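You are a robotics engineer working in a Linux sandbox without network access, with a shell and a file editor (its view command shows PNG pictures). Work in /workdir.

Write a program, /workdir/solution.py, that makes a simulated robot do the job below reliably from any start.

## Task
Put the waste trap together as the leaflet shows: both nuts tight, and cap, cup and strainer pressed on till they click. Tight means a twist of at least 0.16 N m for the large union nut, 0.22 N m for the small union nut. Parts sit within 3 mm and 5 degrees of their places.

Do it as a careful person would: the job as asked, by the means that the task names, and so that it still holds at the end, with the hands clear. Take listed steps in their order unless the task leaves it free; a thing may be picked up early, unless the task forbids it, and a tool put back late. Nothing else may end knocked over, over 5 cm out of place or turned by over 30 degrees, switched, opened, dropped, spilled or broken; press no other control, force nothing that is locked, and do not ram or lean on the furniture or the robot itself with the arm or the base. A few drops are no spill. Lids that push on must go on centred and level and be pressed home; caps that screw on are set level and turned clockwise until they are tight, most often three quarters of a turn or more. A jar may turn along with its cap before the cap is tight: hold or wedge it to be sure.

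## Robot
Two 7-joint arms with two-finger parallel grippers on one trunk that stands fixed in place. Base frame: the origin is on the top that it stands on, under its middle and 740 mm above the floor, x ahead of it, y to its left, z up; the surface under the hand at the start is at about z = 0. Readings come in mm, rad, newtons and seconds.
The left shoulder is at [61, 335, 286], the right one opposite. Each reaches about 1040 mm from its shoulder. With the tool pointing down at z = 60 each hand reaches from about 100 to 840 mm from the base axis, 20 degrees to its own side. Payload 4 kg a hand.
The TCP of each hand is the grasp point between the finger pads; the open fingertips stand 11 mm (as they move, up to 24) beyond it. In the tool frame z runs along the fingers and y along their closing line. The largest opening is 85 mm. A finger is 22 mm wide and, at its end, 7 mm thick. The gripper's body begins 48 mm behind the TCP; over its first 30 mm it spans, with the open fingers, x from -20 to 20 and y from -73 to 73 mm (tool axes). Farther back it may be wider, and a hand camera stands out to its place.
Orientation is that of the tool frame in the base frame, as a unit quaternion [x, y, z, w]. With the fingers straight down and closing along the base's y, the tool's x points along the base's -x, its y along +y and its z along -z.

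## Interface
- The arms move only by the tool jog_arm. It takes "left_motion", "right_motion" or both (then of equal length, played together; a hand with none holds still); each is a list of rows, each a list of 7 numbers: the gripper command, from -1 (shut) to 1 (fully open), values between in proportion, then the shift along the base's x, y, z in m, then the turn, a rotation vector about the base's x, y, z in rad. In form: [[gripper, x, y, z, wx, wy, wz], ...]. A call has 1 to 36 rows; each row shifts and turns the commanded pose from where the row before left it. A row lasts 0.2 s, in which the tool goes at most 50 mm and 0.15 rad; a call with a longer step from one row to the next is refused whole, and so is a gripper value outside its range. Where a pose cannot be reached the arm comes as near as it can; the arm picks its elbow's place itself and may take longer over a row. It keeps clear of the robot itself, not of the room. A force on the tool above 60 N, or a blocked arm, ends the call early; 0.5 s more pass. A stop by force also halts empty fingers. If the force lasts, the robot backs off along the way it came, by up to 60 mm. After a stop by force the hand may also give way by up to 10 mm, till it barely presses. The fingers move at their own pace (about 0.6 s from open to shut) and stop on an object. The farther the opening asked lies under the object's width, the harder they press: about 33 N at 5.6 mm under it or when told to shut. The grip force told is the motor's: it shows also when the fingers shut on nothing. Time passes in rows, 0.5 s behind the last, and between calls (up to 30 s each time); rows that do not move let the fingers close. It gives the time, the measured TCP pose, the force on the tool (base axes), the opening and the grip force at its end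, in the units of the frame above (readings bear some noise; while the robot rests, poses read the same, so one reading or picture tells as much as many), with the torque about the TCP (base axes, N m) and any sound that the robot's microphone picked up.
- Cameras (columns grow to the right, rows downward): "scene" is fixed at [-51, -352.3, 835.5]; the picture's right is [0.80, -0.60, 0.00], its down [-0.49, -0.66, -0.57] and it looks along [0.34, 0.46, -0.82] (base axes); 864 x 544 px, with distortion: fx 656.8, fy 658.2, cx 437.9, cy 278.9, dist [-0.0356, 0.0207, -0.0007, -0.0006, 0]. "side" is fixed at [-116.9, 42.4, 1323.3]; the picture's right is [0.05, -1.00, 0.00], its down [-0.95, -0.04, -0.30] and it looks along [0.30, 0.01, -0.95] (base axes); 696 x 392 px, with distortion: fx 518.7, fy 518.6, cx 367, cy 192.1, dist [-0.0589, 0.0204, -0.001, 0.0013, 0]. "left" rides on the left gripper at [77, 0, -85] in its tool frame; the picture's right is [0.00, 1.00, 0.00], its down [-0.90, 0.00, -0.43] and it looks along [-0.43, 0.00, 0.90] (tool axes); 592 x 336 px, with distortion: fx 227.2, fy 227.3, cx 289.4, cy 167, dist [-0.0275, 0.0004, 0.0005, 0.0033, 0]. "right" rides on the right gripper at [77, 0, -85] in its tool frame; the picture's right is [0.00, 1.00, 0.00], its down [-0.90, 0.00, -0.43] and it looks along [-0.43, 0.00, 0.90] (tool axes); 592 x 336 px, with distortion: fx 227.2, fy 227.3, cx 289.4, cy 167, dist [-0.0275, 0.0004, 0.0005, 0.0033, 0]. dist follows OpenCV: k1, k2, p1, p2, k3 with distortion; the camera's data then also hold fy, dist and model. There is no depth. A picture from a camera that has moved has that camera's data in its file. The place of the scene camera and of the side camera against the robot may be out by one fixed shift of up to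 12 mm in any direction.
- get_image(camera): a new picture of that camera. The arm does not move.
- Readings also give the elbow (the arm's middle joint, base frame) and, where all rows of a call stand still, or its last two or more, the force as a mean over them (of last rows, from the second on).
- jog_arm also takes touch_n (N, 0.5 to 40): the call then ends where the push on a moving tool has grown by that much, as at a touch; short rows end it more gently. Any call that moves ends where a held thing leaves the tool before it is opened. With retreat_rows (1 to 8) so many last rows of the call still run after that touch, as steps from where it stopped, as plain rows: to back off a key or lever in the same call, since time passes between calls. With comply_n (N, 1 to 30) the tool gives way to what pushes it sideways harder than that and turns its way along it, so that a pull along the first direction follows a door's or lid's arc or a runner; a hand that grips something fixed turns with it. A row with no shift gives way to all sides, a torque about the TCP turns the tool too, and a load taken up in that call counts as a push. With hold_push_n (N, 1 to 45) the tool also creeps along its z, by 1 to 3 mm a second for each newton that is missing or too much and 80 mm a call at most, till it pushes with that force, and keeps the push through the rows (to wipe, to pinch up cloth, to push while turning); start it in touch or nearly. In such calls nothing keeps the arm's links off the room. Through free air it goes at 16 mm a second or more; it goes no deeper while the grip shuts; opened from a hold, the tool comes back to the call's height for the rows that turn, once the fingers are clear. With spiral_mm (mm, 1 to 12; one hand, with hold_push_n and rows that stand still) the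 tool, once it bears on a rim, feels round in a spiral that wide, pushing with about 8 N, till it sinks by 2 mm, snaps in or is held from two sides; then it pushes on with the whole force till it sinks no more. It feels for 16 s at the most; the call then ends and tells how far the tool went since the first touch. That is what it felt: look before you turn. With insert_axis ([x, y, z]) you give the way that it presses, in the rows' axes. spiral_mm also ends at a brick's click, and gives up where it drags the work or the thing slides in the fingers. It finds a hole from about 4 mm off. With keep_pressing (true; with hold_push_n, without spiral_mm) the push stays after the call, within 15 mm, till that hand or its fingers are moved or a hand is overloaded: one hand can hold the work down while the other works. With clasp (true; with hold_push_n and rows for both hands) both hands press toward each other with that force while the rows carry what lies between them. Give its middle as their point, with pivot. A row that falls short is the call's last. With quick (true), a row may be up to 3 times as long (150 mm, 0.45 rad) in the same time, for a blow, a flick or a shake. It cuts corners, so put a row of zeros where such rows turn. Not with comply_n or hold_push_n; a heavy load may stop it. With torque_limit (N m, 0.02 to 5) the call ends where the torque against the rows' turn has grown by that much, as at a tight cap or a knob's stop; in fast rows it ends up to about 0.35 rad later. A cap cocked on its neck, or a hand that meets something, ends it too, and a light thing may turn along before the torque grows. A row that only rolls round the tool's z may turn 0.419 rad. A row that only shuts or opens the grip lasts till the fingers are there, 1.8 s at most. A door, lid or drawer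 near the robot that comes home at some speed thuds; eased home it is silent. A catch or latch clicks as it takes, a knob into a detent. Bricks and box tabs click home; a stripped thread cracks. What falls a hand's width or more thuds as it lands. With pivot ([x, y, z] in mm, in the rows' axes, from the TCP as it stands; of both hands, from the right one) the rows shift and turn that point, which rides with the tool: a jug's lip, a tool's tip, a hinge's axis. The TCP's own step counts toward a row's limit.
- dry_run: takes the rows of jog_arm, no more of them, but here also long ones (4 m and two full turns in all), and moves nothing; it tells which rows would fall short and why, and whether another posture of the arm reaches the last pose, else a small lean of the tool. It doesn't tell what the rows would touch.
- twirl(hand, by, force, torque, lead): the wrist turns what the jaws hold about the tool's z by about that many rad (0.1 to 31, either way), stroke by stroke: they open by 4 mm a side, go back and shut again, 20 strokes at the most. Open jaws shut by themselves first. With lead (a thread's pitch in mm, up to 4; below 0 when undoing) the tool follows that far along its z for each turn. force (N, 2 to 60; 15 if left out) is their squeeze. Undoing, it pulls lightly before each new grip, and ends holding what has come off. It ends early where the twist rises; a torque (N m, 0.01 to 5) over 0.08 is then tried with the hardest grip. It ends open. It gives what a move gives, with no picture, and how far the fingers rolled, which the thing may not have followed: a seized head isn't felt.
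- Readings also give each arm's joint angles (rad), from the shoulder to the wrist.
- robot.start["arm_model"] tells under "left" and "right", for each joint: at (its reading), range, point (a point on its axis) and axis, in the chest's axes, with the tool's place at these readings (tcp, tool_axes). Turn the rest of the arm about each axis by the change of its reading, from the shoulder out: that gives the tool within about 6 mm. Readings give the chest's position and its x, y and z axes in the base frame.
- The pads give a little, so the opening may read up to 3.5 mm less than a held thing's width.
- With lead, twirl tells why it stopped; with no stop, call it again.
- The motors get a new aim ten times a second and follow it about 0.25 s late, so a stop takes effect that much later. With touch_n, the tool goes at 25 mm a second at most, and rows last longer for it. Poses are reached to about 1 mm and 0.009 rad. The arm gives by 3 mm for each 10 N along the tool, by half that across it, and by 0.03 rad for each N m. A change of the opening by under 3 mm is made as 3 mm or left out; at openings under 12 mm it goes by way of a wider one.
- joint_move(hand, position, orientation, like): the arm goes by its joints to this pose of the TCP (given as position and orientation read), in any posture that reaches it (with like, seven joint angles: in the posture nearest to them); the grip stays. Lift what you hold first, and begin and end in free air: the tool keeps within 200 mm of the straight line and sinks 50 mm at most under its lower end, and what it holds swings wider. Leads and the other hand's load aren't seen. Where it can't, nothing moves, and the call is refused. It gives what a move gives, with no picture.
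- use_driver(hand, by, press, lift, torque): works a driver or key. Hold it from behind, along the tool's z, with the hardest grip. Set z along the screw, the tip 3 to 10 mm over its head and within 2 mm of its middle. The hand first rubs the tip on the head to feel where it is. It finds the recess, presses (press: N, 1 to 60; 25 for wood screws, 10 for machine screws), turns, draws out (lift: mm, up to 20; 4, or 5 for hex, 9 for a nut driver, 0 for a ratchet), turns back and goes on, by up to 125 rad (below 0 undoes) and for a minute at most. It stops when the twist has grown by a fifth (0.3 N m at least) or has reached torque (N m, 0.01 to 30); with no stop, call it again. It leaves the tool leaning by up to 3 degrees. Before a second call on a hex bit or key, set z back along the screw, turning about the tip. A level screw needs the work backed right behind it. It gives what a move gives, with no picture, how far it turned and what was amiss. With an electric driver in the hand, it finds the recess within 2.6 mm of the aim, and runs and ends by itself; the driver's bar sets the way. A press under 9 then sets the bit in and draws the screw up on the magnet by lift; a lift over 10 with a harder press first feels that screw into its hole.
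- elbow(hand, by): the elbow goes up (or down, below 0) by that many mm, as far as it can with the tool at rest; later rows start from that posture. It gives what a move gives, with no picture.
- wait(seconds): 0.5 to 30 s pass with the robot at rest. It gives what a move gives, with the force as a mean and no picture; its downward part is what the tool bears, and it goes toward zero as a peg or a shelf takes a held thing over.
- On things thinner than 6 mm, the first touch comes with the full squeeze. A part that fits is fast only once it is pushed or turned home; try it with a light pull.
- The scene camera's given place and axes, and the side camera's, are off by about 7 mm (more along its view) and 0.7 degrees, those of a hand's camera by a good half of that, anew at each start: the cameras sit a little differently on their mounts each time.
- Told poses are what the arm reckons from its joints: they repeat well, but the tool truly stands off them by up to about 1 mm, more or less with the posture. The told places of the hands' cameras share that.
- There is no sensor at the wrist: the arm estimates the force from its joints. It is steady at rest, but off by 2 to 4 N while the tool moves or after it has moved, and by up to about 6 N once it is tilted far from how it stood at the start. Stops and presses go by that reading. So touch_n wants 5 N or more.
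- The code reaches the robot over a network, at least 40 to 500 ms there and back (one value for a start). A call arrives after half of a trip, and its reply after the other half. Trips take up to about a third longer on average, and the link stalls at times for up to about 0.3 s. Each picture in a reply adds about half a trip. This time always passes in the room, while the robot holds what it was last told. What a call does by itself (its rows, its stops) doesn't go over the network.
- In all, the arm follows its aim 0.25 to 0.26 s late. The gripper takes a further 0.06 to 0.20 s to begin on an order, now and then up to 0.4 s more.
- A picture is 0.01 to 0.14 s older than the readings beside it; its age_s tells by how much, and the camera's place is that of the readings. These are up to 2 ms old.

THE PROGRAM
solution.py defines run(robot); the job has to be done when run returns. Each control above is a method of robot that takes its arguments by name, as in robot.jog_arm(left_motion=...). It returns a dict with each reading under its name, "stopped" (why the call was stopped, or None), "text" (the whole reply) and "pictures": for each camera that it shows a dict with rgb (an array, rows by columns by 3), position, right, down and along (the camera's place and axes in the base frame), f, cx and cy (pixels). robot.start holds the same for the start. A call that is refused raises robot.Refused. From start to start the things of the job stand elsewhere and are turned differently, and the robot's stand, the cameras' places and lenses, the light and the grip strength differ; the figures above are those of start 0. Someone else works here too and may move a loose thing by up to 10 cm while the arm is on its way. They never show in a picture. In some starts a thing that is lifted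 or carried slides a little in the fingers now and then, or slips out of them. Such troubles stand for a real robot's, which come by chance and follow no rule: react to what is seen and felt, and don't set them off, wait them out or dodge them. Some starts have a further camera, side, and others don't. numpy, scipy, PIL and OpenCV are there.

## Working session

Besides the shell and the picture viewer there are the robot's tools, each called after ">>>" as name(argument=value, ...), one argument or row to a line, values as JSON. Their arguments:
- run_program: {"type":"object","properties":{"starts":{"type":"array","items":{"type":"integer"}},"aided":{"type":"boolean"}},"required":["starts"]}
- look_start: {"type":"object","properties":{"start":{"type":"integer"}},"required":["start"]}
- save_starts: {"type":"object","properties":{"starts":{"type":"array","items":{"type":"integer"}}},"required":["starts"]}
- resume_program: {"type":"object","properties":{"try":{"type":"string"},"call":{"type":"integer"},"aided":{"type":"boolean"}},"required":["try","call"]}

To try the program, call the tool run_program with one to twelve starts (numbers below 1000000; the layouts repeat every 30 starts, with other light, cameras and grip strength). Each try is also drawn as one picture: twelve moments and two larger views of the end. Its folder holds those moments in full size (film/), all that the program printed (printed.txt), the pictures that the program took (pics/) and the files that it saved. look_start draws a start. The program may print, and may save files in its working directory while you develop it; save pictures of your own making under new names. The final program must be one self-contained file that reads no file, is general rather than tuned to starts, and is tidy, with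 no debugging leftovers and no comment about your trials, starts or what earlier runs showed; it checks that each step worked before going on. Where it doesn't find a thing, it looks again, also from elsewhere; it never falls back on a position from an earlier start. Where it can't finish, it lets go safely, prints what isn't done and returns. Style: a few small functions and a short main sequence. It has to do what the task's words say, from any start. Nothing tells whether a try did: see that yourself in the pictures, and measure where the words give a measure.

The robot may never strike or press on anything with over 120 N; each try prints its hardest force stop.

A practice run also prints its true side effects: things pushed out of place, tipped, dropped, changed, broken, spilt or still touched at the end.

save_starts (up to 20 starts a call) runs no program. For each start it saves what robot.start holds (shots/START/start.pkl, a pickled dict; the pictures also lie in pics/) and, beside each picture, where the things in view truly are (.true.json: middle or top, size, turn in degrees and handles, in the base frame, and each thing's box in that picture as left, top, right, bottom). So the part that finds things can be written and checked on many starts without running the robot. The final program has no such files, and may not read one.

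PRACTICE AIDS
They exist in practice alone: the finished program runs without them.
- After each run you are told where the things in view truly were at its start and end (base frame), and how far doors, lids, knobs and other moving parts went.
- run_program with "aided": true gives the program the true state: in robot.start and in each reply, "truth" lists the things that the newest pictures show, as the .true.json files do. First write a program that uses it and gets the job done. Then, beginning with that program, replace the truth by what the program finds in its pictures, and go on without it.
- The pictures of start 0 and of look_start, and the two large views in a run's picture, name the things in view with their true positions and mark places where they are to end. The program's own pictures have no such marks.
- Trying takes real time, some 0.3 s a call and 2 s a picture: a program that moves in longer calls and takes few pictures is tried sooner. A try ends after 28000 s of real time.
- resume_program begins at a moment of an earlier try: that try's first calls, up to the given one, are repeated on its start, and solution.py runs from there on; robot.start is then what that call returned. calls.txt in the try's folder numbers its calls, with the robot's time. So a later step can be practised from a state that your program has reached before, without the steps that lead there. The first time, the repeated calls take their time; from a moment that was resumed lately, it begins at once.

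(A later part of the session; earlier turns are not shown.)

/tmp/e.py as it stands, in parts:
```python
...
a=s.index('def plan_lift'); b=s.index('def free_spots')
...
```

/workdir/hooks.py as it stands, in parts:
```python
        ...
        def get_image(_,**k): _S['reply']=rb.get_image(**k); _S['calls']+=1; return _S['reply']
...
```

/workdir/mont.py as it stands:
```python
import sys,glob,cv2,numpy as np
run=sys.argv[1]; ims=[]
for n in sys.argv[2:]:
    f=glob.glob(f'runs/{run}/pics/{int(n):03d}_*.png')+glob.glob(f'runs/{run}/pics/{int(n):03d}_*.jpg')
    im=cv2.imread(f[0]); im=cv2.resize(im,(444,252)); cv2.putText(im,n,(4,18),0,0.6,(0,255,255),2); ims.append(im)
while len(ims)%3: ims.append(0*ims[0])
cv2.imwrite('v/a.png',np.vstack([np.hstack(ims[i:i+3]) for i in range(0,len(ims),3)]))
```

>>> run_program(
  starts=[312,313,314,315,316,317,318,319,320,321,322,323],
)

```text
start 312: the program ran to its end; ended at 843 s after 335 calls; force stops 0; side effects: none; picture: runs/064_start312/film.png
truly, at the start (base frame, mm): bottle trap middle [250.0, 8.0, 61.0], turned -12.0 degrees; tail pipe middle [404.0, 83.0, 51.0], turned 34.0 degrees; hose tail middle [401.0, -128.0, 47.0], turned 108.0 degrees; large sealing ring middle [290.0, 140.0, 13.0], turned -90.0 degrees; small sealing ring middle [237.0, -189.0, 13.0], turned -36.0 degrees; sink gasket middle [255.0, 215.0, 19.0], turned -90.0 degrees; large union nut middle [215.0, 140.0, 22.0], turned -90.0 degrees; small union nut middle [155.0, -174.0, 19.0], turned -55.0 degrees; blanking cap middle [328.0, -171.0, 17.0], turned 24.0 degrees; waste cup middle [405.0, 210.0, 32.0], turned -3.0 degrees; sink strainer middle [384.0, -273.0, 27.0], turned 148.0 degrees; waste trap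 leaflet middle [564.0, -69.0, 133.0], turned -91.0 degrees; green work board middle [295.0, -20.0, 12.0], turned -90.0 degrees
truly, at the end (base frame, mm): bottle trap middle [251.0, 8.0, 61.0], turned -13.0 degrees; tail pipe middle [207.0, 17.0, 131.0], turned 46.0 degrees; hose tail middle [304.0, -5.0, 127.0], turned 138.0 degrees; large sealing ring middle [207.0, 17.0, 118.0], turned -88.0 degrees; small sealing ring middle [303.0, -5.0, 117.0], turned 6.0 degrees; sink gasket middle [206.0, 17.0, 203.0], turned -89.0 degrees; large union nut middle [206.0, 17.0, 113.0], turned -89.0 degrees; small union nut middle [304.0, -5.0, 112.0], turned -5.0 degrees; blanking cap middle [304.0, -5.0, 160.0], turned 38.0 degrees; waste cup middle [206.0, 17.0, 179.0], turned -49.0 degrees; sink strainer middle [206.0, 17.0, 209.0], turned -153.0 degrees; tea towel middle [499.0, 654.0, 19.0], its own corners [[498.0, 774.0, 1.0], [452.0, 682.0, 1.0], [536.0, 527.0, 1.0], [449.0, 602.0, 21.0]], 20% lying open
large sealing ring: it does not lie as it was seen
The trap is assembled.

start 313: the program ran to its end; ended at 938 s after 359 calls; force stops 0; side effects: none; picture: runs/064_start313/film.png
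truly, at the start (base frame, mm): bottle trap middle [286.0, 114.0, 61.0], turned -15.0 degrees; tail pipe middle [505.0, 170.0, 39.0], turned 72.0 degrees; hose tail middle [389.0, -61.0, 47.0], turned 127.0 degrees; large sealing ring middle [373.0, 333.0, 13.0], turned 54.0 degrees; small sealing ring middle [290.0, -131.0, 13.0], turned -32.0 degrees; sink gasket middle [300.0, 319.0, 19.0], turned -90.0 degrees; large union nut middle [261.0, 244.0, 22.0], turned -90.0 degrees; small union nut middle [308.0, -219.0, 14.0], turned -67.0 degrees; blanking cap middle [244.0, -57.0, 17.0], turned -60.0 degrees; waste cup middle [496.0, 366.0, 26.0], turned -90.0 degrees; sink strainer middle [432.0, -158.0, 27.0], turned -123.0 degrees; waste trap leaflet middle [615.0, 80.0, 133.0], turned -90.0 degrees; green work board middle [342.0, 84.0, 12.0], turned -90.0 degrees
truly, at the end (base frame, mm): bottle trap middle [287.0, 114.0, 61.0], turned -15.0 degrees; tail pipe middle [243.0, 125.0, 131.0], turned 60.0 degrees; hose tail middle [339.0, 100.0, 127.0], turned 142.0 degrees; large sealing ring middle [243.0, 125.0, 117.0], turned 31.0 degrees; small sealing ring middle [339.0, 100.0, 118.0], turned 7.0 degrees; sink gasket middle [243.0, 125.0, 203.0], turned -88.0 degrees; large union nut middle [243.0, 125.0, 113.0], turned -89.0 degrees; small union nut middle [339.0, 99.0, 112.0], turned -45.0 degrees; blanking cap middle [339.0, 99.0, 160.0], turned -31.0 degrees; waste cup middle [243.0, 125.0, 179.0], turned -117.0 degrees; sink strainer middle [243.0, 125.0, 208.0], turned -78.0 degrees; tea towel middle [550.0, 754.0, 19.0], its own corners [[548.0, 874.0, 1.0], [502.0, 782.0, 1.0], [587.0, 627.0, 1.0], [499.0, 702.0, 21.0]], 20% lying open
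large sealing ring: the fingers did not close on it
The trap is assembled.

start 314: the program ran to its end; ended at 864 s after 351 calls; force stops 0; side effects: none; picture: runs/064_start314/film.png
truly, at the start (base frame, mm): bottle trap middle [322.0, -1.0, 61.0], turned 176.0 degrees; tail pipe middle [465.0, -9.0, 51.0], turned -105.0 degrees; hose tail middle [469.0, 49.0, 47.0], turned 147.0 degrees; large sealing ring middle [313.0, 135.0, 13.0], turned 38.0 degrees; small sealing ring middle [365.0, -185.0, 13.0], turned -128.0 degrees; sink gasket middle [305.0, 265.0, 19.0], turned -90.0 degrees; large union nut middle [221.0, 228.0, 22.0], turned -81.0 degrees; small union nut middle [282.0, -174.0, 22.0], turned -79.0 degrees; blanking cap middle [345.0, -263.0, 9.0], turned 178.0 degrees; waste cup middle [384.0, 285.0, 32.0], turned -172.0 degrees; sink strainer middle [425.0, -267.0, 23.0], turned -113.0 degrees; waste trap leaflet middle [615.0, 30.0, 133.0], turned -90.0 degrees; green work board middle [345.0, 30.0, 12.0], turned -90.0 degrees
truly, at the end (base frame, mm): bottle trap middle [322.0, -1.0, 61.0], turned 175.0 degrees; tail pipe middle [367.0, -3.0, 131.0], turned -91.0 degrees; hose tail middle [268.0, 5.0, 127.0], turned 160.0 degrees; large sealing ring middle [368.0, -3.0, 118.0], turned 21.0 degrees; small sealing ring middle [268.0, 5.0, 117.0], turned -103.0 degrees; sink gasket middle [367.0, -4.0, 203.0], turned -117.0 degrees; large union nut middle [367.0, -3.0, 113.0], turned -111.0 degrees; small union nut middle [267.0, 5.0, 112.0], turned -81.0 degrees; blanking cap middle [267.0, 5.0, 160.0], turned -179.0 degrees; waste cup middle [367.0, -3.0, 179.0], turned 142.0 degrees; sink strainer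 middle [367.0, -3.0, 209.0], turned -39.0 degrees; tea towel middle [549.0, 704.0, 19.0], its own corners [[548.0, 824.0, 1.0], [502.0, 732.0, 1.0], [586.0, 577.0, 1.0], [499.0, 652.0, 21.0]], 20% lying open
sink gasket: the fingers find no room round it
The trap is assembled.

start 315: the program ran to its end; ended at 832 s after 335 calls; force stops 0; side effects: none; picture: runs/064_start315/film.png
truly, at the start (base frame, mm): bottle trap middle [249.0, -25.0, 61.0], turned 50.0 degrees; tail pipe middle [401.0, 109.0, 51.0], turned 86.0 degrees; hose tail middle [405.0, -206.0, 47.0], turned -125.0 degrees; large sealing ring middle [265.0, 134.0, 13.0], turned -94.0 degrees; small sealing ring middle [290.0, -180.0, 13.0], turned -90.0 degrees; sink gasket middle [255.0, 215.0, 19.0], turned -90.0 degrees; large union nut middle [161.0, 184.0, 21.0], turned -54.0 degrees; small union nut middle [326.0, -238.0, 22.0], turned 69.0 degrees; blanking cap middle [216.0, -230.0, 17.0], turned 102.0 degrees; waste cup middle [421.0, 203.0, 32.0], turned 101.0 degrees; sink strainer middle [386.0, -319.0, 23.0], turned -169.0 degrees; waste trap leaflet middle [565.0, -20.0, 133.0], turned -90.0 degrees; green work board middle [295.0, -20.0, 12.0], turned -90.0 degrees
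truly, at the end (base frame, mm): bottle trap middle [251.0, -26.0, 61.0], turned 47.0 degrees; tail pipe middle [221.0, -59.0, 131.0], turned 84.0 degrees; hose tail middle [289.0, 14.0, 127.0], turned -97.0 degrees; large sealing ring middle [221.0, -59.0, 118.0], turned -122.0 degrees; small sealing ring middle [289.0, 14.0, 117.0], turned -43.0 degrees; sink gasket middle [221.0, -59.0, 203.0], turned -102.0 degrees; large union nut middle [221.0, -59.0, 113.0], turned -88.0 degrees; small union nut middle [289.0, 14.0, 112.0], turned 71.0 degrees; blanking cap middle [289.0, 14.0, 160.0], turned 119.0 degrees; waste cup middle [221.0, -59.0, 179.0], turned 56.0 degrees; sink strainer middle [221.0, -59.0, 209.0], turned -77.0 degrees; tea towel middle [499.0, 654.0, 19.0], its own corners [[498.0, 774.0, 1.0], [452.0, 682.0, 1.0], [536.0, 527.0, 1.0], [449.0, 602.0, 21.0]], 20% lying open
sink gasket: the fingers find no room round it
The trap is assembled.

start 316: the program ran to its end; ended at 792 s after 326 calls; force stops 0; side effects: none; picture: runs/064_start316/film.png
truly, at the start (base frame, mm): bottle trap middle [389.0, -24.0, 61.0], turned 2.0 degrees; tail pipe middle [415.0, 190.0, 51.0], turned -90.0 degrees; hose tail middle [491.0, -146.0, 39.0], turned -46.0 degrees; large sealing ring middle [262.0, 174.0, 13.0], turned 136.0 degrees; small sealing ring middle [463.0, -223.0, 13.0], turned 8.0 degrees; sink gasket middle [305.0, 265.0, 19.0], turned -90.0 degrees; large union nut middle [349.0, 109.0, 22.0], turned -41.0 degrees; small union nut middle [265.0, -130.0, 22.0], turned -90.0 degrees; blanking cap middle [285.0, -188.0, 17.0], turned -101.0 degrees; waste cup middle [471.0, 271.0, 32.0], turned 167.0 degrees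; sink strainer middle [395.0, -262.0, 24.0], turned -17.0 degrees; waste trap leaflet middle [615.0, 42.0, 133.0], turned -90.0 degrees; green work board middle [345.0, 30.0, 12.0], turned -90.0 degrees
truly, at the end (base frame, mm): bottle trap middle [389.0, -24.0, 61.0], turned 1.0 degrees; tail pipe middle [344.0, -26.0, 131.0], turned -105.0 degrees; hose tail middle [444.0, -23.0, 127.0], turned -31.0 degrees; large sealing ring middle [344.0, -26.0, 118.0], turned 106.0 degrees; small sealing ring middle [444.0, -23.0, 117.0], turned 13.0 degrees; sink gasket middle [344.0, -26.0, 203.0], turned -107.0 degrees; large union nut middle [344.0, -26.0, 113.0], turned -57.0 degrees; small union nut middle [444.0, -24.0, 112.0], turned -73.0 degrees; blanking cap middle [444.0, -24.0, 160.0], turned -67.0 degrees; waste cup middle [344.0, -26.0, 179.0], turned 121.0 degrees; sink strainer middle [344.0, -26.0, 209.0], turned 73.0 degrees; tea towel middle [550.0, 704.0, 19.0], its own corners [[548.0, 824.0, 1.0], [502.0, 732.0, 1.0], [587.0, 577.0, 1.0], [499.0, 652.0, 21.0]], 20% lying open
The trap is assembled.

start 317: the program ran to its end; ended at 893 s after 340 calls; force stops 0; side effects: none; picture: runs/064_start317/film.png
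truly, at the start (base frame, mm): bottle trap middle [341.0, -67.0, 61.0], turned -89.0 degrees; tail pipe middle [457.0, 113.0, 51.0], turned 177.0 degrees; hose tail middle [433.0, -257.0, 47.0], turned 53.0 degrees; large sealing ring middle [343.0, 100.0, 13.0], turned -113.0 degrees; small sealing ring middle [420.0, -370.0, 5.0], turned -81.0 degrees; sink gasket middle [298.0, 168.0, 19.0], turned -89.0 degrees; large union nut middle [201.0, 128.0, 20.0], turned 48.0 degrees; small union nut middle [294.0, -212.0, 22.0], turned -18.0 degrees; blanking cap middle [287.0, -367.0, 13.0], turned 9.0 degrees; waste cup middle [408.0, 206.0, 32.0], turned 23.0 degrees; sink strainer middle [357.0, -298.0, 27.0], turned -169.0 degrees; waste trap leaflet middle [615.0, -75.0, 133.0], turned -91.0 degrees; green work board middle [340.0, -67.0, 12.0], turned -89.0 degrees
truly, at the end (base frame, mm): bottle trap middle [342.0, -67.0, 61.0], turned -89.0 degrees; tail pipe middle [341.0, -22.0, 131.0], turned 177.0 degrees; hose tail middle [342.0, -122.0, 127.0], turned 82.0 degrees; large sealing ring middle [341.0, -22.0, 118.0], turned -95.0 degrees; small sealing ring middle [342.0, -122.0, 117.0], turned -32.0 degrees; sink gasket middle [340.0, -22.0, 203.0], turned -104.0 degrees; large union nut middle [340.0, -22.0, 113.0], turned -11.0 degrees; small union nut middle [342.0, -122.0, 112.0], turned -12.0 degrees; blanking cap middle [342.0, -122.0, 160.0], turned 123.0 degrees; waste cup middle [340.0, -22.0, 179.0], turned 23.0 degrees; sink strainer middle [340.0, -22.0, 209.0], turned -124.0 degrees; tea towel middle [550.0, 604.0, 19.0], its own corners [[548.0, 724.0, 1.0], [502.0, 632.0, 1.0], [587.0, 477.0, 1.0], [499.0, 552.0, 21.0]], 20% lying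 open
The trap is assembled.

start 318: the program ran to its end; ended at 838 s after 337 calls; force stops 0; side effects: none; picture: runs/064_start318/film.png
truly, at the start (base frame, mm): bottle trap middle [346.0, 130.0, 61.0], turned -90.0 degrees; tail pipe middle [452.0, 237.0, 51.0], turned -72.0 degrees; hose tail middle [466.0, -67.0, 47.0], turned 42.0 degrees; large sealing ring middle [378.0, 366.0, 13.0], turned 60.0 degrees; small sealing ring middle [321.0, -159.0, 9.0], turned 103.0 degrees; sink gasket middle [305.0, 365.0, 19.0], turned -90.0 degrees; large union nut middle [241.0, 22.0, 22.0], turned 180.0 degrees; small union nut middle [235.0, -63.0, 22.0], turned 19.0 degrees; blanking cap middle [324.0, -112.0, 17.0], turned 100.0 degrees; waste cup middle [469.0, 376.0, 32.0], turned -96.0 degrees; sink strainer middle [429.0, -139.0, 27.0], turned 44.0 degrees; waste trap leaflet middle [615.0, 130.0, 133.0], turned -90.0 degrees; green work board middle [345.0, 130.0, 12.0], turned -90.0 degrees
truly, at the end (base frame, mm): bottle trap middle [346.0, 130.0, 61.0], turned -90.0 degrees; tail pipe middle [345.0, 175.0, 131.0], turned -74.0 degrees; hose tail middle [344.0, 75.0, 127.0], turned 56.0 degrees; large sealing ring middle [344.0, 175.0, 118.0], turned 12.0 degrees; small sealing ring middle [344.0, 75.0, 117.0], turned 169.0 degrees; sink gasket middle [345.0, 175.0, 203.0], turned -91.0 degrees; large union nut middle [345.0, 175.0, 113.0], turned -149.0 degrees; small union nut middle [344.0, 75.0, 112.0], turned 40.0 degrees; blanking cap middle [344.0, 75.0, 160.0], turned 116.0 degrees; waste cup middle [345.0, 175.0, 179.0], turned -126.0 degrees; sink strainer middle [345.0, 175.0, 209.0], turned 76.0 degrees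; tea towel middle [549.0, 804.0, 19.0], its own corners [[547.0, 924.0, 1.0], [502.0, 832.0, 1.0], [586.0, 677.0, 1.0], [499.0, 752.0, 21.0]], 20% lying open
sink strainer: it slipped out of the fingers
The trap is assembled.

start 319: the program ran to its end; ended at 1006 s after 349 calls; force stops 0; side effects: none; picture: runs/064_start319/film.png
truly, at the start (base frame, mm): bottle trap middle [349.0, -44.0, 61.0], turned -89.0 degrees; tail pipe middle [401.0, 160.0, 51.0], turned 7.0 degrees; hose tail middle [474.0, -29.0, 47.0], turned -130.0 degrees; large sealing ring middle [340.0, 116.0, 13.0], turned -89.0 degrees; small sealing ring middle [338.0, -223.0, 13.0], turned -44.0 degrees; sink gasket middle [304.0, 190.0, 19.0], turned -89.0 degrees; large union nut middle [265.0, 115.0, 22.0], turned -89.0 degrees; small union nut middle [223.0, -186.0, 22.0], turned 104.0 degrees; blanking cap middle [480.0, -303.0, 17.0], turned -157.0 degrees; waste cup middle [447.0, 235.0, 32.0], turned -34.0 degrees; sink strainer middle [327.0, -299.0, 27.0], turned 172.0 degrees; waste trap leaflet middle [615.0, -20.0, 133.0], turned -90.0 degrees; green work board middle [348.0, -44.0, 12.0], turned -89.0 degrees
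truly, at the end (base frame, mm): bottle trap middle [348.0, -44.0, 61.0], turned -90.0 degrees; tail pipe middle [347.0, 0.0, 131.0], turned 6.0 degrees; hose tail middle [348.0, -99.0, 127.0], turned -132.0 degrees; large sealing ring middle [348.0, 0.0, 118.0], turned -97.0 degrees; small sealing ring middle [348.0, -100.0, 117.0], turned -20.0 degrees; sink gasket middle [347.0, 1.0, 203.0], turned -107.0 degrees; large union nut middle [347.0, 1.0, 113.0], turned -104.0 degrees; small union nut middle [348.0, -99.0, 112.0], turned 111.0 degrees; blanking cap middle [348.0, -99.0, 160.0], turned -127.0 degrees; waste cup middle [347.0, 1.0, 179.0], turned -34.0 degrees; sink strainer middle [347.0, 1.0, 209.0], turned -173.0 degrees; tea towel middle [550.0, 654.0, 19.0], its own corners [[548.0, 774.0, 1.0], [502.0, 682.0, 1.0], [587.0, 527.0, 1.0], [499.0, 602.0, 21.0]], 20% lying open
The trap is assembled.

start 320: the program ran to its end; ended at 1095 s after 439 calls; force stops 0; side effects: none; picture: runs/064_start320/film.png
truly, at the start (base frame, mm): bottle trap middle [344.0, 30.0, 61.0], turned -88.0 degrees; tail pipe middle [511.0, 155.0, 41.0], turned -101.0 degrees; hose tail middle [470.0, 54.0, 47.0], turned 115.0 degrees; large sealing ring middle [357.0, 173.0, 13.0], turned 89.0 degrees; small sealing ring middle [210.0, -98.0, 10.0], turned -34.0 degrees; sink gasket middle [297.0, 264.0, 19.0], turned -88.0 degrees; large union nut middle [259.0, 188.0, 22.0], turned -88.0 degrees; small union nut middle [301.0, -141.0, 22.0], turned 146.0 degrees; blanking cap middle [253.0, -6.0, 17.0], turned 16.0 degrees; waste cup middle [430.0, 258.0, 32.0], turned -37.0 degrees; sink strainer middle [304.0, -261.0, 25.0], turned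 129.0 degrees; green work board middle [343.0, 30.0, 12.0], turned -88.0 degrees; waste trap leaflet middle [615.0, 30.0, 133.0], turned -90.0 degrees
truly, at the end (base frame, mm): bottle trap middle [343.0, 29.0, 61.0], turned -89.0 degrees; tail pipe middle [342.0, 74.0, 131.0], turned -119.0 degrees; hose tail middle [343.0, -26.0, 127.0], turned 114.0 degrees; large sealing ring middle [342.0, 74.0, 118.0], turned 81.0 degrees; small sealing ring middle [343.0, -26.0, 117.0], turned 24.0 degrees; sink gasket middle [341.0, 74.0, 203.0], turned 15.0 degrees; large union nut middle [342.0, 74.0, 113.0], turned -103.0 degrees; small union nut middle [343.0, -26.0, 112.0], turned 154.0 degrees; blanking cap middle [343.0, -26.0, 160.0], turned -11.0 degrees; waste cup middle [342.0, 74.0, 179.0], turned -41.0 degrees; sink strainer middle [342.0, 74.0, 209.0], turned 111.0 degrees; tea towel middle [549.0, 704.0, 19.0], its own corners [[548.0, 824.0, 1.0], [502.0, 732.0, 1.0], [586.0, 577.0, 1.0], [499.0, 652.0, 21.0]], 20% lying open
large sealing ring: the fingers did not close on it
waste cup: it does not go on
sink gasket: it slipped out of the fingers
sink gasket: it slipped out of the fingers
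The trap is assembled.

start 321: the program ran to its end; ended at 901 s after 333 calls; force stops 0; side effects: none; picture: runs/064_start321/film.png
truly, at the start (base frame, mm): bottle trap middle [361.0, 48.0, 61.0], turned 86.0 degrees; tail pipe middle [393.0, -105.0, 51.0], turned 80.0 degrees; hose tail middle [467.0, 9.0, 47.0], turned -129.0 degrees; large sealing ring middle [295.0, 193.0, 13.0], turned -8.0 degrees; small sealing ring middle [380.0, -269.0, 5.0], turned 93.0 degrees; sink gasket middle [301.0, 268.0, 19.0], turned -89.0 degrees; large union nut middle [202.0, 227.0, 20.0], turned -125.0 degrees; small union nut middle [257.0, -107.0, 22.0], turned -135.0 degrees; blanking cap middle [245.0, -181.0, 17.0], turned -30.0 degrees; waste cup middle [420.0, 302.0, 32.0], turned 101.0 degrees; sink strainer middle [390.0, -199.0, 27.0], turned -171.0 degrees; waste trap leaflet middle [616.0, 28.0, 133.0], turned -90.0 degrees; green work board middle [345.0, 34.0, 12.0], turned -89.0 degrees
truly, at the end (base frame, mm): bottle trap middle [362.0, 48.0, 61.0], turned 85.0 degrees; tail pipe middle [360.0, 3.0, 131.0], turned 93.0 degrees; hose tail middle [368.0, 102.0, 127.0], turned -117.0 degrees; large sealing ring middle [360.0, 2.0, 118.0], turned -19.0 degrees; small sealing ring middle [368.0, 102.0, 117.0], turned 132.0 degrees; sink gasket middle [359.0, 3.0, 203.0], turned -106.0 degrees; large union nut middle [359.0, 3.0, 113.0], turned -120.0 degrees; small union nut middle [368.0, 102.0, 112.0], turned -103.0 degrees; blanking cap middle [368.0, 102.0, 160.0], turned -1.0 degrees; waste cup middle [359.0, 3.0, 179.0], turned 55.0 degrees; sink strainer middle [359.0, 3.0, 209.0], turned -142.0 degrees; tea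 towel middle [549.0, 704.0, 19.0], its own corners [[548.0, 824.0, 1.0], [502.0, 732.0, 1.0], [586.0, 577.0, 1.0], [499.0, 652.0, 21.0]], 20% lying open
large union nut: it does not lie as it was seen
The trap is assembled.

start 322: the program ran to its end; ended at 830 s after 333 calls; force stops 0; side effects: none; picture: runs/064_start322/film.png
truly, at the start (base frame, mm): bottle trap middle [340.0, 45.0, 61.0], turned -89.0 degrees; tail pipe middle [443.0, 83.0, 51.0], turned 96.0 degrees; hose tail middle [417.0, -147.0, 47.0], turned 57.0 degrees; large sealing ring middle [358.0, 184.0, 13.0], turned 105.0 degrees; small sealing ring middle [246.0, -79.0, 13.0], turned 7.0 degrees; sink gasket middle [293.0, 279.0, 19.0], turned -89.0 degrees; large union nut middle [255.0, 203.0, 22.0], turned -89.0 degrees; small union nut middle [233.0, -159.0, 22.0], turned 28.0 degrees; blanking cap middle [472.0, -236.0, 13.0], turned 108.0 degrees; waste cup middle [396.0, 304.0, 32.0], turned 79.0 degrees; sink strainer middle [381.0, -244.0, 24.0], turned 24.0 degrees; waste trap leaflet middle [611.0, 13.0, 133.0], turned -90.0 degrees; green work board middle [339.0, 45.0, 12.0], turned -89.0 degrees
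truly, at the end (base frame, mm): bottle trap middle [339.0, 46.0, 61.0], turned -90.0 degrees; tail pipe middle [338.0, 91.0, 131.0], turned 95.0 degrees; hose tail middle [339.0, -9.0, 127.0], turned 70.0 degrees; large sealing ring middle [338.0, 91.0, 118.0], turned 96.0 degrees; small sealing ring middle [339.0, -9.0, 117.0], turned 3.0 degrees; sink gasket middle [338.0, 91.0, 203.0], turned -107.0 degrees; large union nut middle [338.0, 91.0, 113.0], turned -103.0 degrees; small union nut middle [338.0, -9.0, 112.0], turned 33.0 degrees; blanking cap middle [338.0, -9.0, 160.0], turned 175.0 degrees; waste cup middle [338.0, 91.0, 179.0], turned 64.0 degrees; sink strainer middle [338.0, 91.0, 209.0], turned 132.0 degrees; tea towel middle [550.0, 704.0, 19.0], its own corners [[548.0, 824.0, 1.0], [502.0, 732.0, 1.0], [587.0, 577.0, 1.0], [499.0, 652.0, 21.0]], 20% lying open
large sealing ring: the fingers did not close on it
The trap is assembled.

start 323: the program ran to its end; ended at 922 s after 361 calls; force stops 0; side effects: none; picture: runs/064_start323/film.png
truly, at the start (base frame, mm): bottle trap middle [296.0, 80.0, 61.0], turned -90.0 degrees; tail pipe middle [457.0, 204.0, 40.0], turned -45.0 degrees; hose tail middle [441.0, -82.0, 39.0], turned 107.0 degrees; large sealing ring middle [335.0, 338.0, 13.0], turned 83.0 degrees; small sealing ring middle [388.0, -141.0, 13.0], turned -177.0 degrees; sink gasket middle [255.0, 315.0, 19.0], turned -90.0 degrees; large union nut middle [215.0, 240.0, 22.0], turned -90.0 degrees; small union nut middle [187.0, -71.0, 22.0], turned -30.0 degrees; blanking cap middle [287.0, -189.0, 17.0], turned -118.0 degrees; waste cup middle [414.0, 311.0, 32.0], turned 78.0 degrees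; sink strainer middle [370.0, -218.0, 23.0], turned 19.0 degrees; waste trap leaflet middle [565.0, 80.0, 133.0], turned -90.0 degrees; green work board middle [295.0, 80.0, 12.0], turned -90.0 degrees
truly, at the end (base frame, mm): bottle trap middle [296.0, 80.0, 61.0], turned -90.0 degrees; tail pipe middle [295.0, 125.0, 131.0], turned -49.0 degrees; hose tail middle [295.0, 25.0, 127.0], turned 121.0 degrees; large sealing ring middle [296.0, 125.0, 118.0], turned 57.0 degrees; small sealing ring middle [295.0, 25.0, 117.0], turned -177.0 degrees; sink gasket middle [295.0, 125.0, 203.0], turned -108.0 degrees; large union nut middle [295.0, 125.0, 113.0], turned -91.0 degrees; small union nut middle [294.0, 25.0, 112.0], turned -54.0 degrees; blanking cap middle [294.0, 25.0, 160.0], turned -105.0 degrees; waste cup middle [295.0, 125.0, 179.0], turned 49.0 degrees; sink strainer middle [295.0, 125.0, 209.0], turned 111.0 degrees; tea towel middle [499.0, 754.0, 19.0], its own corners [[497.0, 874.0, 1.0], [452.0, 782.0, 1.0], [536.0, 627.0, 1.0], [449.0, 702.0, 21.0]], 20% lying open
large union nut: it does not lie as it was seen
The trap is assembled.
```

View /workdir/runs/064_start320/film.png

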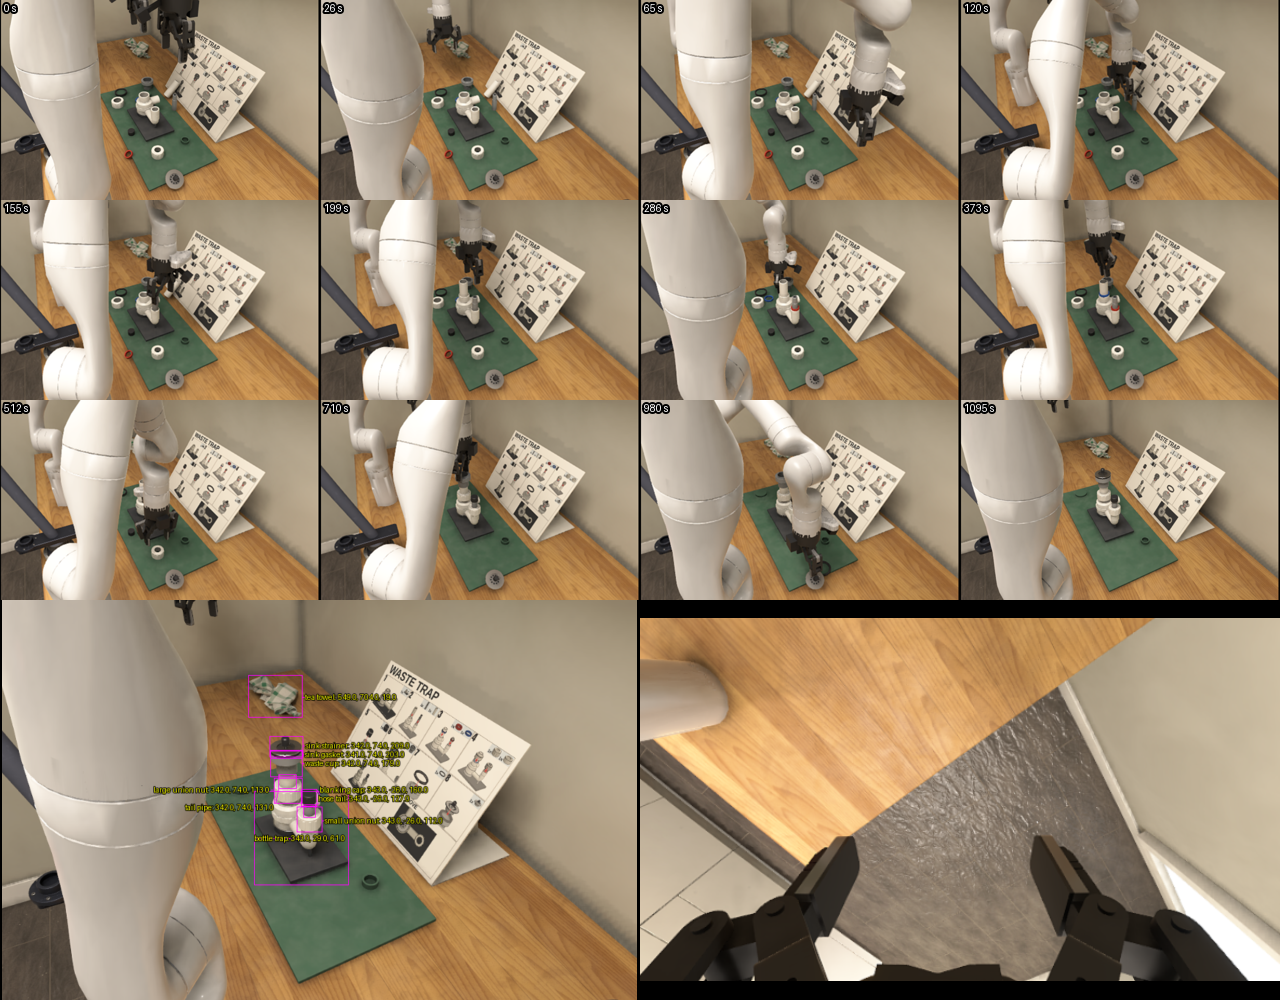

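```bash
cd /workdir; for s in 313 320 322; do echo $s; ls runs/064_start$s/pics | grep png | sed -n '42,66p' | tr '\n' ' '; echo; done; for r in $(grep -l "large sealing ring: the fingers did not close" runs/05[029]_*/printed.txt); do d=$(dirname $r); echo $d; ./lgp $(basename $d) blue 200 170 | grep -B9 -m1 'did not close' | grep -v refine; done
```

```text
313
122_left.png 125_left.png 130_left.png 141_left.png 144_left.png 146_left.png 148_left.png 150_left.png 153_left.png 159_left.png 161_left.png 164_left.png 166_left.png 168_left.png 170_left.png 173_left.png 175_left.png 177_left.png 182_left.png 193_left.png 195_left.png 198_left.png 202_right.png 205_right.png 207_right.png 
320
123_left.png 134_left.png 137_left.png 139_left.png 141_left.png 144_left.png 146_left.png 153_left.png 155_left.png 157_left.png 159_left.png 162_left.png 164_left.png 168_right.png 170_right.png 172_right.png 178_right.png 191_right.png 193_right.png 195_right.png 198_right.png 200_right.png 202_right.png 208_right.png 223_right.png 
322
122_left.png 133_left.png 135_left.png 137_left.png 140_left.png 142_left.png 144_left.png 151_left.png 153_left.png 156_left.png 158_left.png 160_left.png 163_left.png 168_right.png 170_right.png 173_right.png 178_right.png 189_right.png 191_right.png 193_right.png 196_right.png 198_right.png 200_right.png 205_right.png 220_right.png 
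```

```bash
cd /workdir; python mont.py 064_start313 153 159 177; cp v/a.png /tmp/1.png; python mont.py 064_start320 146 153 172; cp v/a.png /tmp/2.png;  python mont.py 064_start322 144 151 173; cp v/a.png /tmp/3.png; python mont.py 063_start306 147 153 171; python -c "
import cv2,numpy as np
cv2.imwrite('v/a.png',np.vstack([cv2.imread(f) for f in ['/tmp/1.png','/tmp/2.png','/tmp/3.png','v/a.png']]))"; for s in 064_start313 064_start320 064_start322 063_start306; do sed -n '118,150p' runs/$s/calls.txt | awk '{printf "%s:%s:%s ", $1,$2,substr($4,1,1)}'; echo; done
```

```text
118:279.6:j 119:279.7:g 120:283.5:j 121:283.7:g 122:287.9:j 123:288.1:g 124:291.9:j 125:292.1:g 126:295.5:j 127:296.5:j 128:297.6:j 129:299.5:j 130:301.7:j 131:301.8:g 132:306.2:j 133:306.4:g 134:312.2:j 135:312.4:g 136:315.6:j 137:315.8:g 138:320.9:j 139:321.1:g 140:323.8:j 141:323.9:g 142:343.5:j 143:343.7:g 144:347.9:j 145:348.1:g 146:350.9:j 147:351.1:g 148:354.4:j 149:355.7:j 150:357.6:j 
118:278.8:j 119:278.9:g 120:282.0:j 121:283.2:j 122:284.2:j 123:286.2:j 124:288.3:j 125:288.4:g 126:291.2:j 127:291.4:g 128:296.3:j 129:296.4:g 130:299.2:j 131:299.3:g 132:306.7:j 133:306.9:g 134:310.4:j 135:310.6:g 136:334.9:j 137:342.2:j 138:342.3:g 139:346.5:j 140:346.7:g 141:349.3:j 142:349.5:g 143:352.6:j 144:353.8:j 145:355.7:j 146:358.2:j 147:358.4:g 148:359.8:j 149:360.6:j 150:361.5:j 
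118:266.2:g 119:269.2:j 120:270.2:j 121:271.6:j 122:273.4:j 123:275.4:j 124:275.5:g 125:279.6:j 126:279.7:g 127:286.2:j 128:286.3:g 129:293.6:j 130:293.7:g 131:300.5:j 132:300.6:g 133:304.3:j 134:304.4:g 135:324.8:j 136:327.5:j 137:334.6:j 138:334.8:g 139:340.5:j 140:340.6:g 141:344.1:j 142:344.1:g 143:347.1:j 144:348.3:j 145:350.1:j 146:352.8:j 147:352.9:g 148:354.3:j 149:356.7:j 150:358.4:j 
118:275.7:g 119:278.7:j 120:278.9:g 121:282.1:j 122:283.7:j 123:284.8:j 124:286.9:j 125:289.7:j 126:289.9:g 127:292.8:j 128:293.0:g 129:298.9:j 130:299.2:g 131:302.9:j 132:303.1:g 133:308.2:j 134:308.4:g 135:311.1:j 136:311.4:g 137:330.9:j 138:331.1:g 139:335.4:j 140:335.7:g 141:339.5:j 142:339.7:g 143:342.9:j 144:344.3:j 145:346.3:j 146:349.7:j 147:349.9:g 148:351.4:j 149:353.9:j 150:355.6:j 
```

View /workdir/v/a.png

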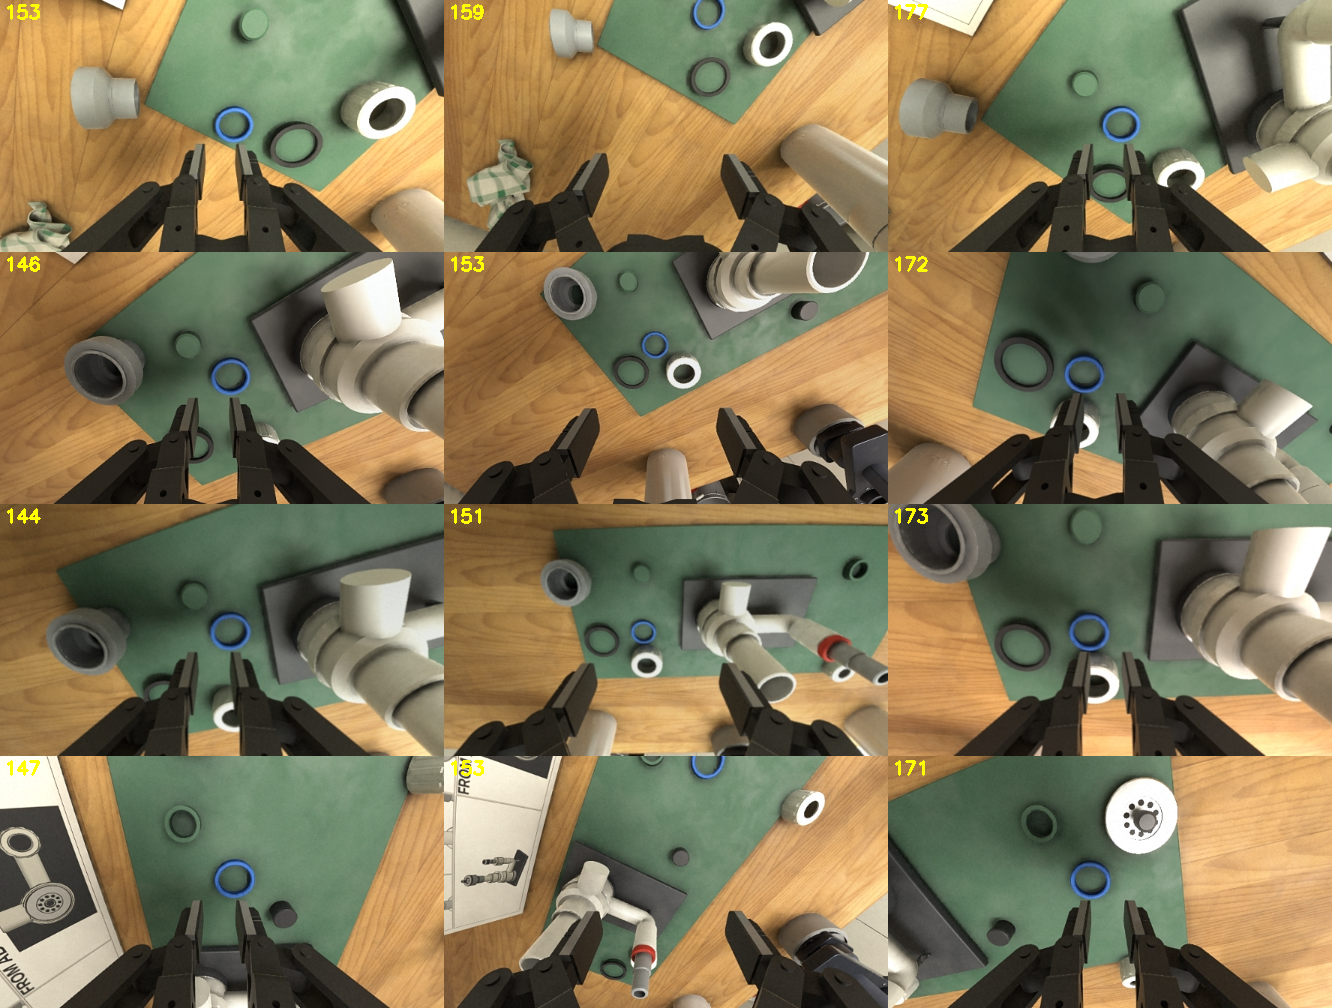

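```bash
cd /workdir; cp solution.py /tmp/final_064.py; cat > solution.py <<'E'
def run(robot):
    robot.get_image(camera='left'); robot.get_image(camera='scene')
E
sed -n '119,121p' runs/064_start320/calls.txt; sed -n '117,120p' runs/064_start322/calls.txt
```

```text
119 278.9 s get_image
120 282.0 s jog_arm
121 283.2 s jog_arm
117 266.1 s jog_arm
118 266.2 s get_image
119 269.2 s jog_arm
120 270.2 s jog_arm
```

>>> resume_program(
  try="064_start320",
  call=120,
)

```text
start 320: the program ran to its end; ended at 282 s after 2 calls; force stops 0; side effects: none; picture: runs/065_start320/film.png
truly, at the start (base frame, mm): bottle trap middle [344.0, 30.0, 61.0], turned -88.0 degrees; tail pipe middle [511.0, 155.0, 41.0], turned -101.0 degrees; hose tail middle [470.0, 54.0, 47.0], turned 115.0 degrees; large sealing ring middle [357.0, 173.0, 13.0], turned 89.0 degrees; small sealing ring middle [210.0, -98.0, 10.0], turned -34.0 degrees; sink gasket middle [297.0, 264.0, 19.0], turned -88.0 degrees; large union nut middle [259.0, 188.0, 22.0], turned -88.0 degrees; small union nut middle [301.0, -141.0, 22.0], turned 146.0 degrees; blanking cap middle [253.0, -6.0, 17.0], turned 16.0 degrees; waste cup middle [430.0, 258.0, 32.0], turned -37.0 degrees; sink strainer middle [304.0, -261.0, 25.0], turned 129.0 degrees; green work board middle [343.0, 30.0, 12.0], turned -88.0 degrees; waste trap leaflet middle [615.0, 30.0, 133.0], turned -90.0 degrees
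truly, at the end (base frame, mm): bottle trap middle [344.0, 30.0, 61.0], turned -88.0 degrees; tail pipe middle [342.0, 75.0, 131.0], turned -118.0 degrees; hose tail middle [345.0, -25.0, 127.0], turned 115.0 degrees; large sealing ring middle [316.0, 206.0, 13.0], turned 91.0 degrees; small sealing ring middle [345.0, -25.0, 118.0], turned 25.0 degrees; sink gasket middle [297.0, 264.0, 19.0], turned -88.0 degrees; large union nut middle [259.0, 188.0, 22.0], turned -88.0 degrees; small union nut middle [301.0, -141.0, 22.0], turned 146.0 degrees; blanking cap middle [253.0, -6.0, 17.0], turned 16.0 degrees; waste cup middle [430.0, 258.0, 32.0], turned -37.0 degrees; sink strainer middle [304.0, -261.0, 25.0], turned 129.0 degrees; green work board middle [343.0, 30.0, 12.0], turned -88.0 degrees; waste trap leaflet middle [615.0, 30.0, 133.0], turned -90.0 degrees
```

>>> resume_program(
  try="064_start322",
  call=119,
)

```text
start 322: the program ran to its end; ended at 270 s after 2 calls; force stops 0; side effects: none; picture: runs/066_start322/film.png
truly, at the start (base frame, mm): bottle trap middle [340.0, 45.0, 61.0], turned -89.0 degrees; tail pipe middle [443.0, 83.0, 51.0], turned 96.0 degrees; hose tail middle [417.0, -147.0, 47.0], turned 57.0 degrees; large sealing ring middle [358.0, 184.0, 13.0], turned 105.0 degrees; small sealing ring middle [246.0, -79.0, 13.0], turned 7.0 degrees; sink gasket middle [293.0, 279.0, 19.0], turned -89.0 degrees; large union nut middle [255.0, 203.0, 22.0], turned -89.0 degrees; small union nut middle [233.0, -159.0, 22.0], turned 28.0 degrees; blanking cap middle [472.0, -236.0, 13.0], turned 108.0 degrees; waste cup middle [396.0, 304.0, 32.0], turned 79.0 degrees; sink strainer middle [381.0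, -244.0, 24.0], turned 24.0 degrees; waste trap leaflet middle [611.0, 13.0, 133.0], turned -90.0 degrees; green work board middle [339.0, 45.0, 12.0], turned -89.0 degrees
truly, at the end (base frame, mm): bottle trap middle [340.0, 45.0, 61.0], turned -89.0 degrees; tail pipe middle [337.0, 90.0, 131.0], turned 95.0 degrees; hose tail middle [340.0, -10.0, 127.0], turned 71.0 degrees; large sealing ring middle [309.0, 208.0, 13.0], turned 105.0 degrees; small sealing ring middle [340.0, -10.0, 118.0], turned 4.0 degrees; sink gasket middle [293.0, 279.0, 19.0], turned -89.0 degrees; large union nut middle [255.0, 203.0, 22.0], turned -89.0 degrees; small union nut middle [233.0, -159.0, 22.0], turned 28.0 degrees; blanking cap middle [472.0, -236.0, 13.0], turned 108.0 degrees; waste cup middle [396.0, 304.0, 32.0], turned 79.0 degrees; sink strainer middle [381.0, -245.0, 24.0], turned 24.0 degrees; green work board middle [339.0, 45.0, 12.0], turned -89.0 degrees; waste trap leaflet middle [611.0, 13.0, 133.0], turned -90.0 degrees
```

```bash
cd /workdir; cp /tmp/final_064.py solution.py; cat src/*.py | cmp - solution.py && echo restored
```

```text
restored
```

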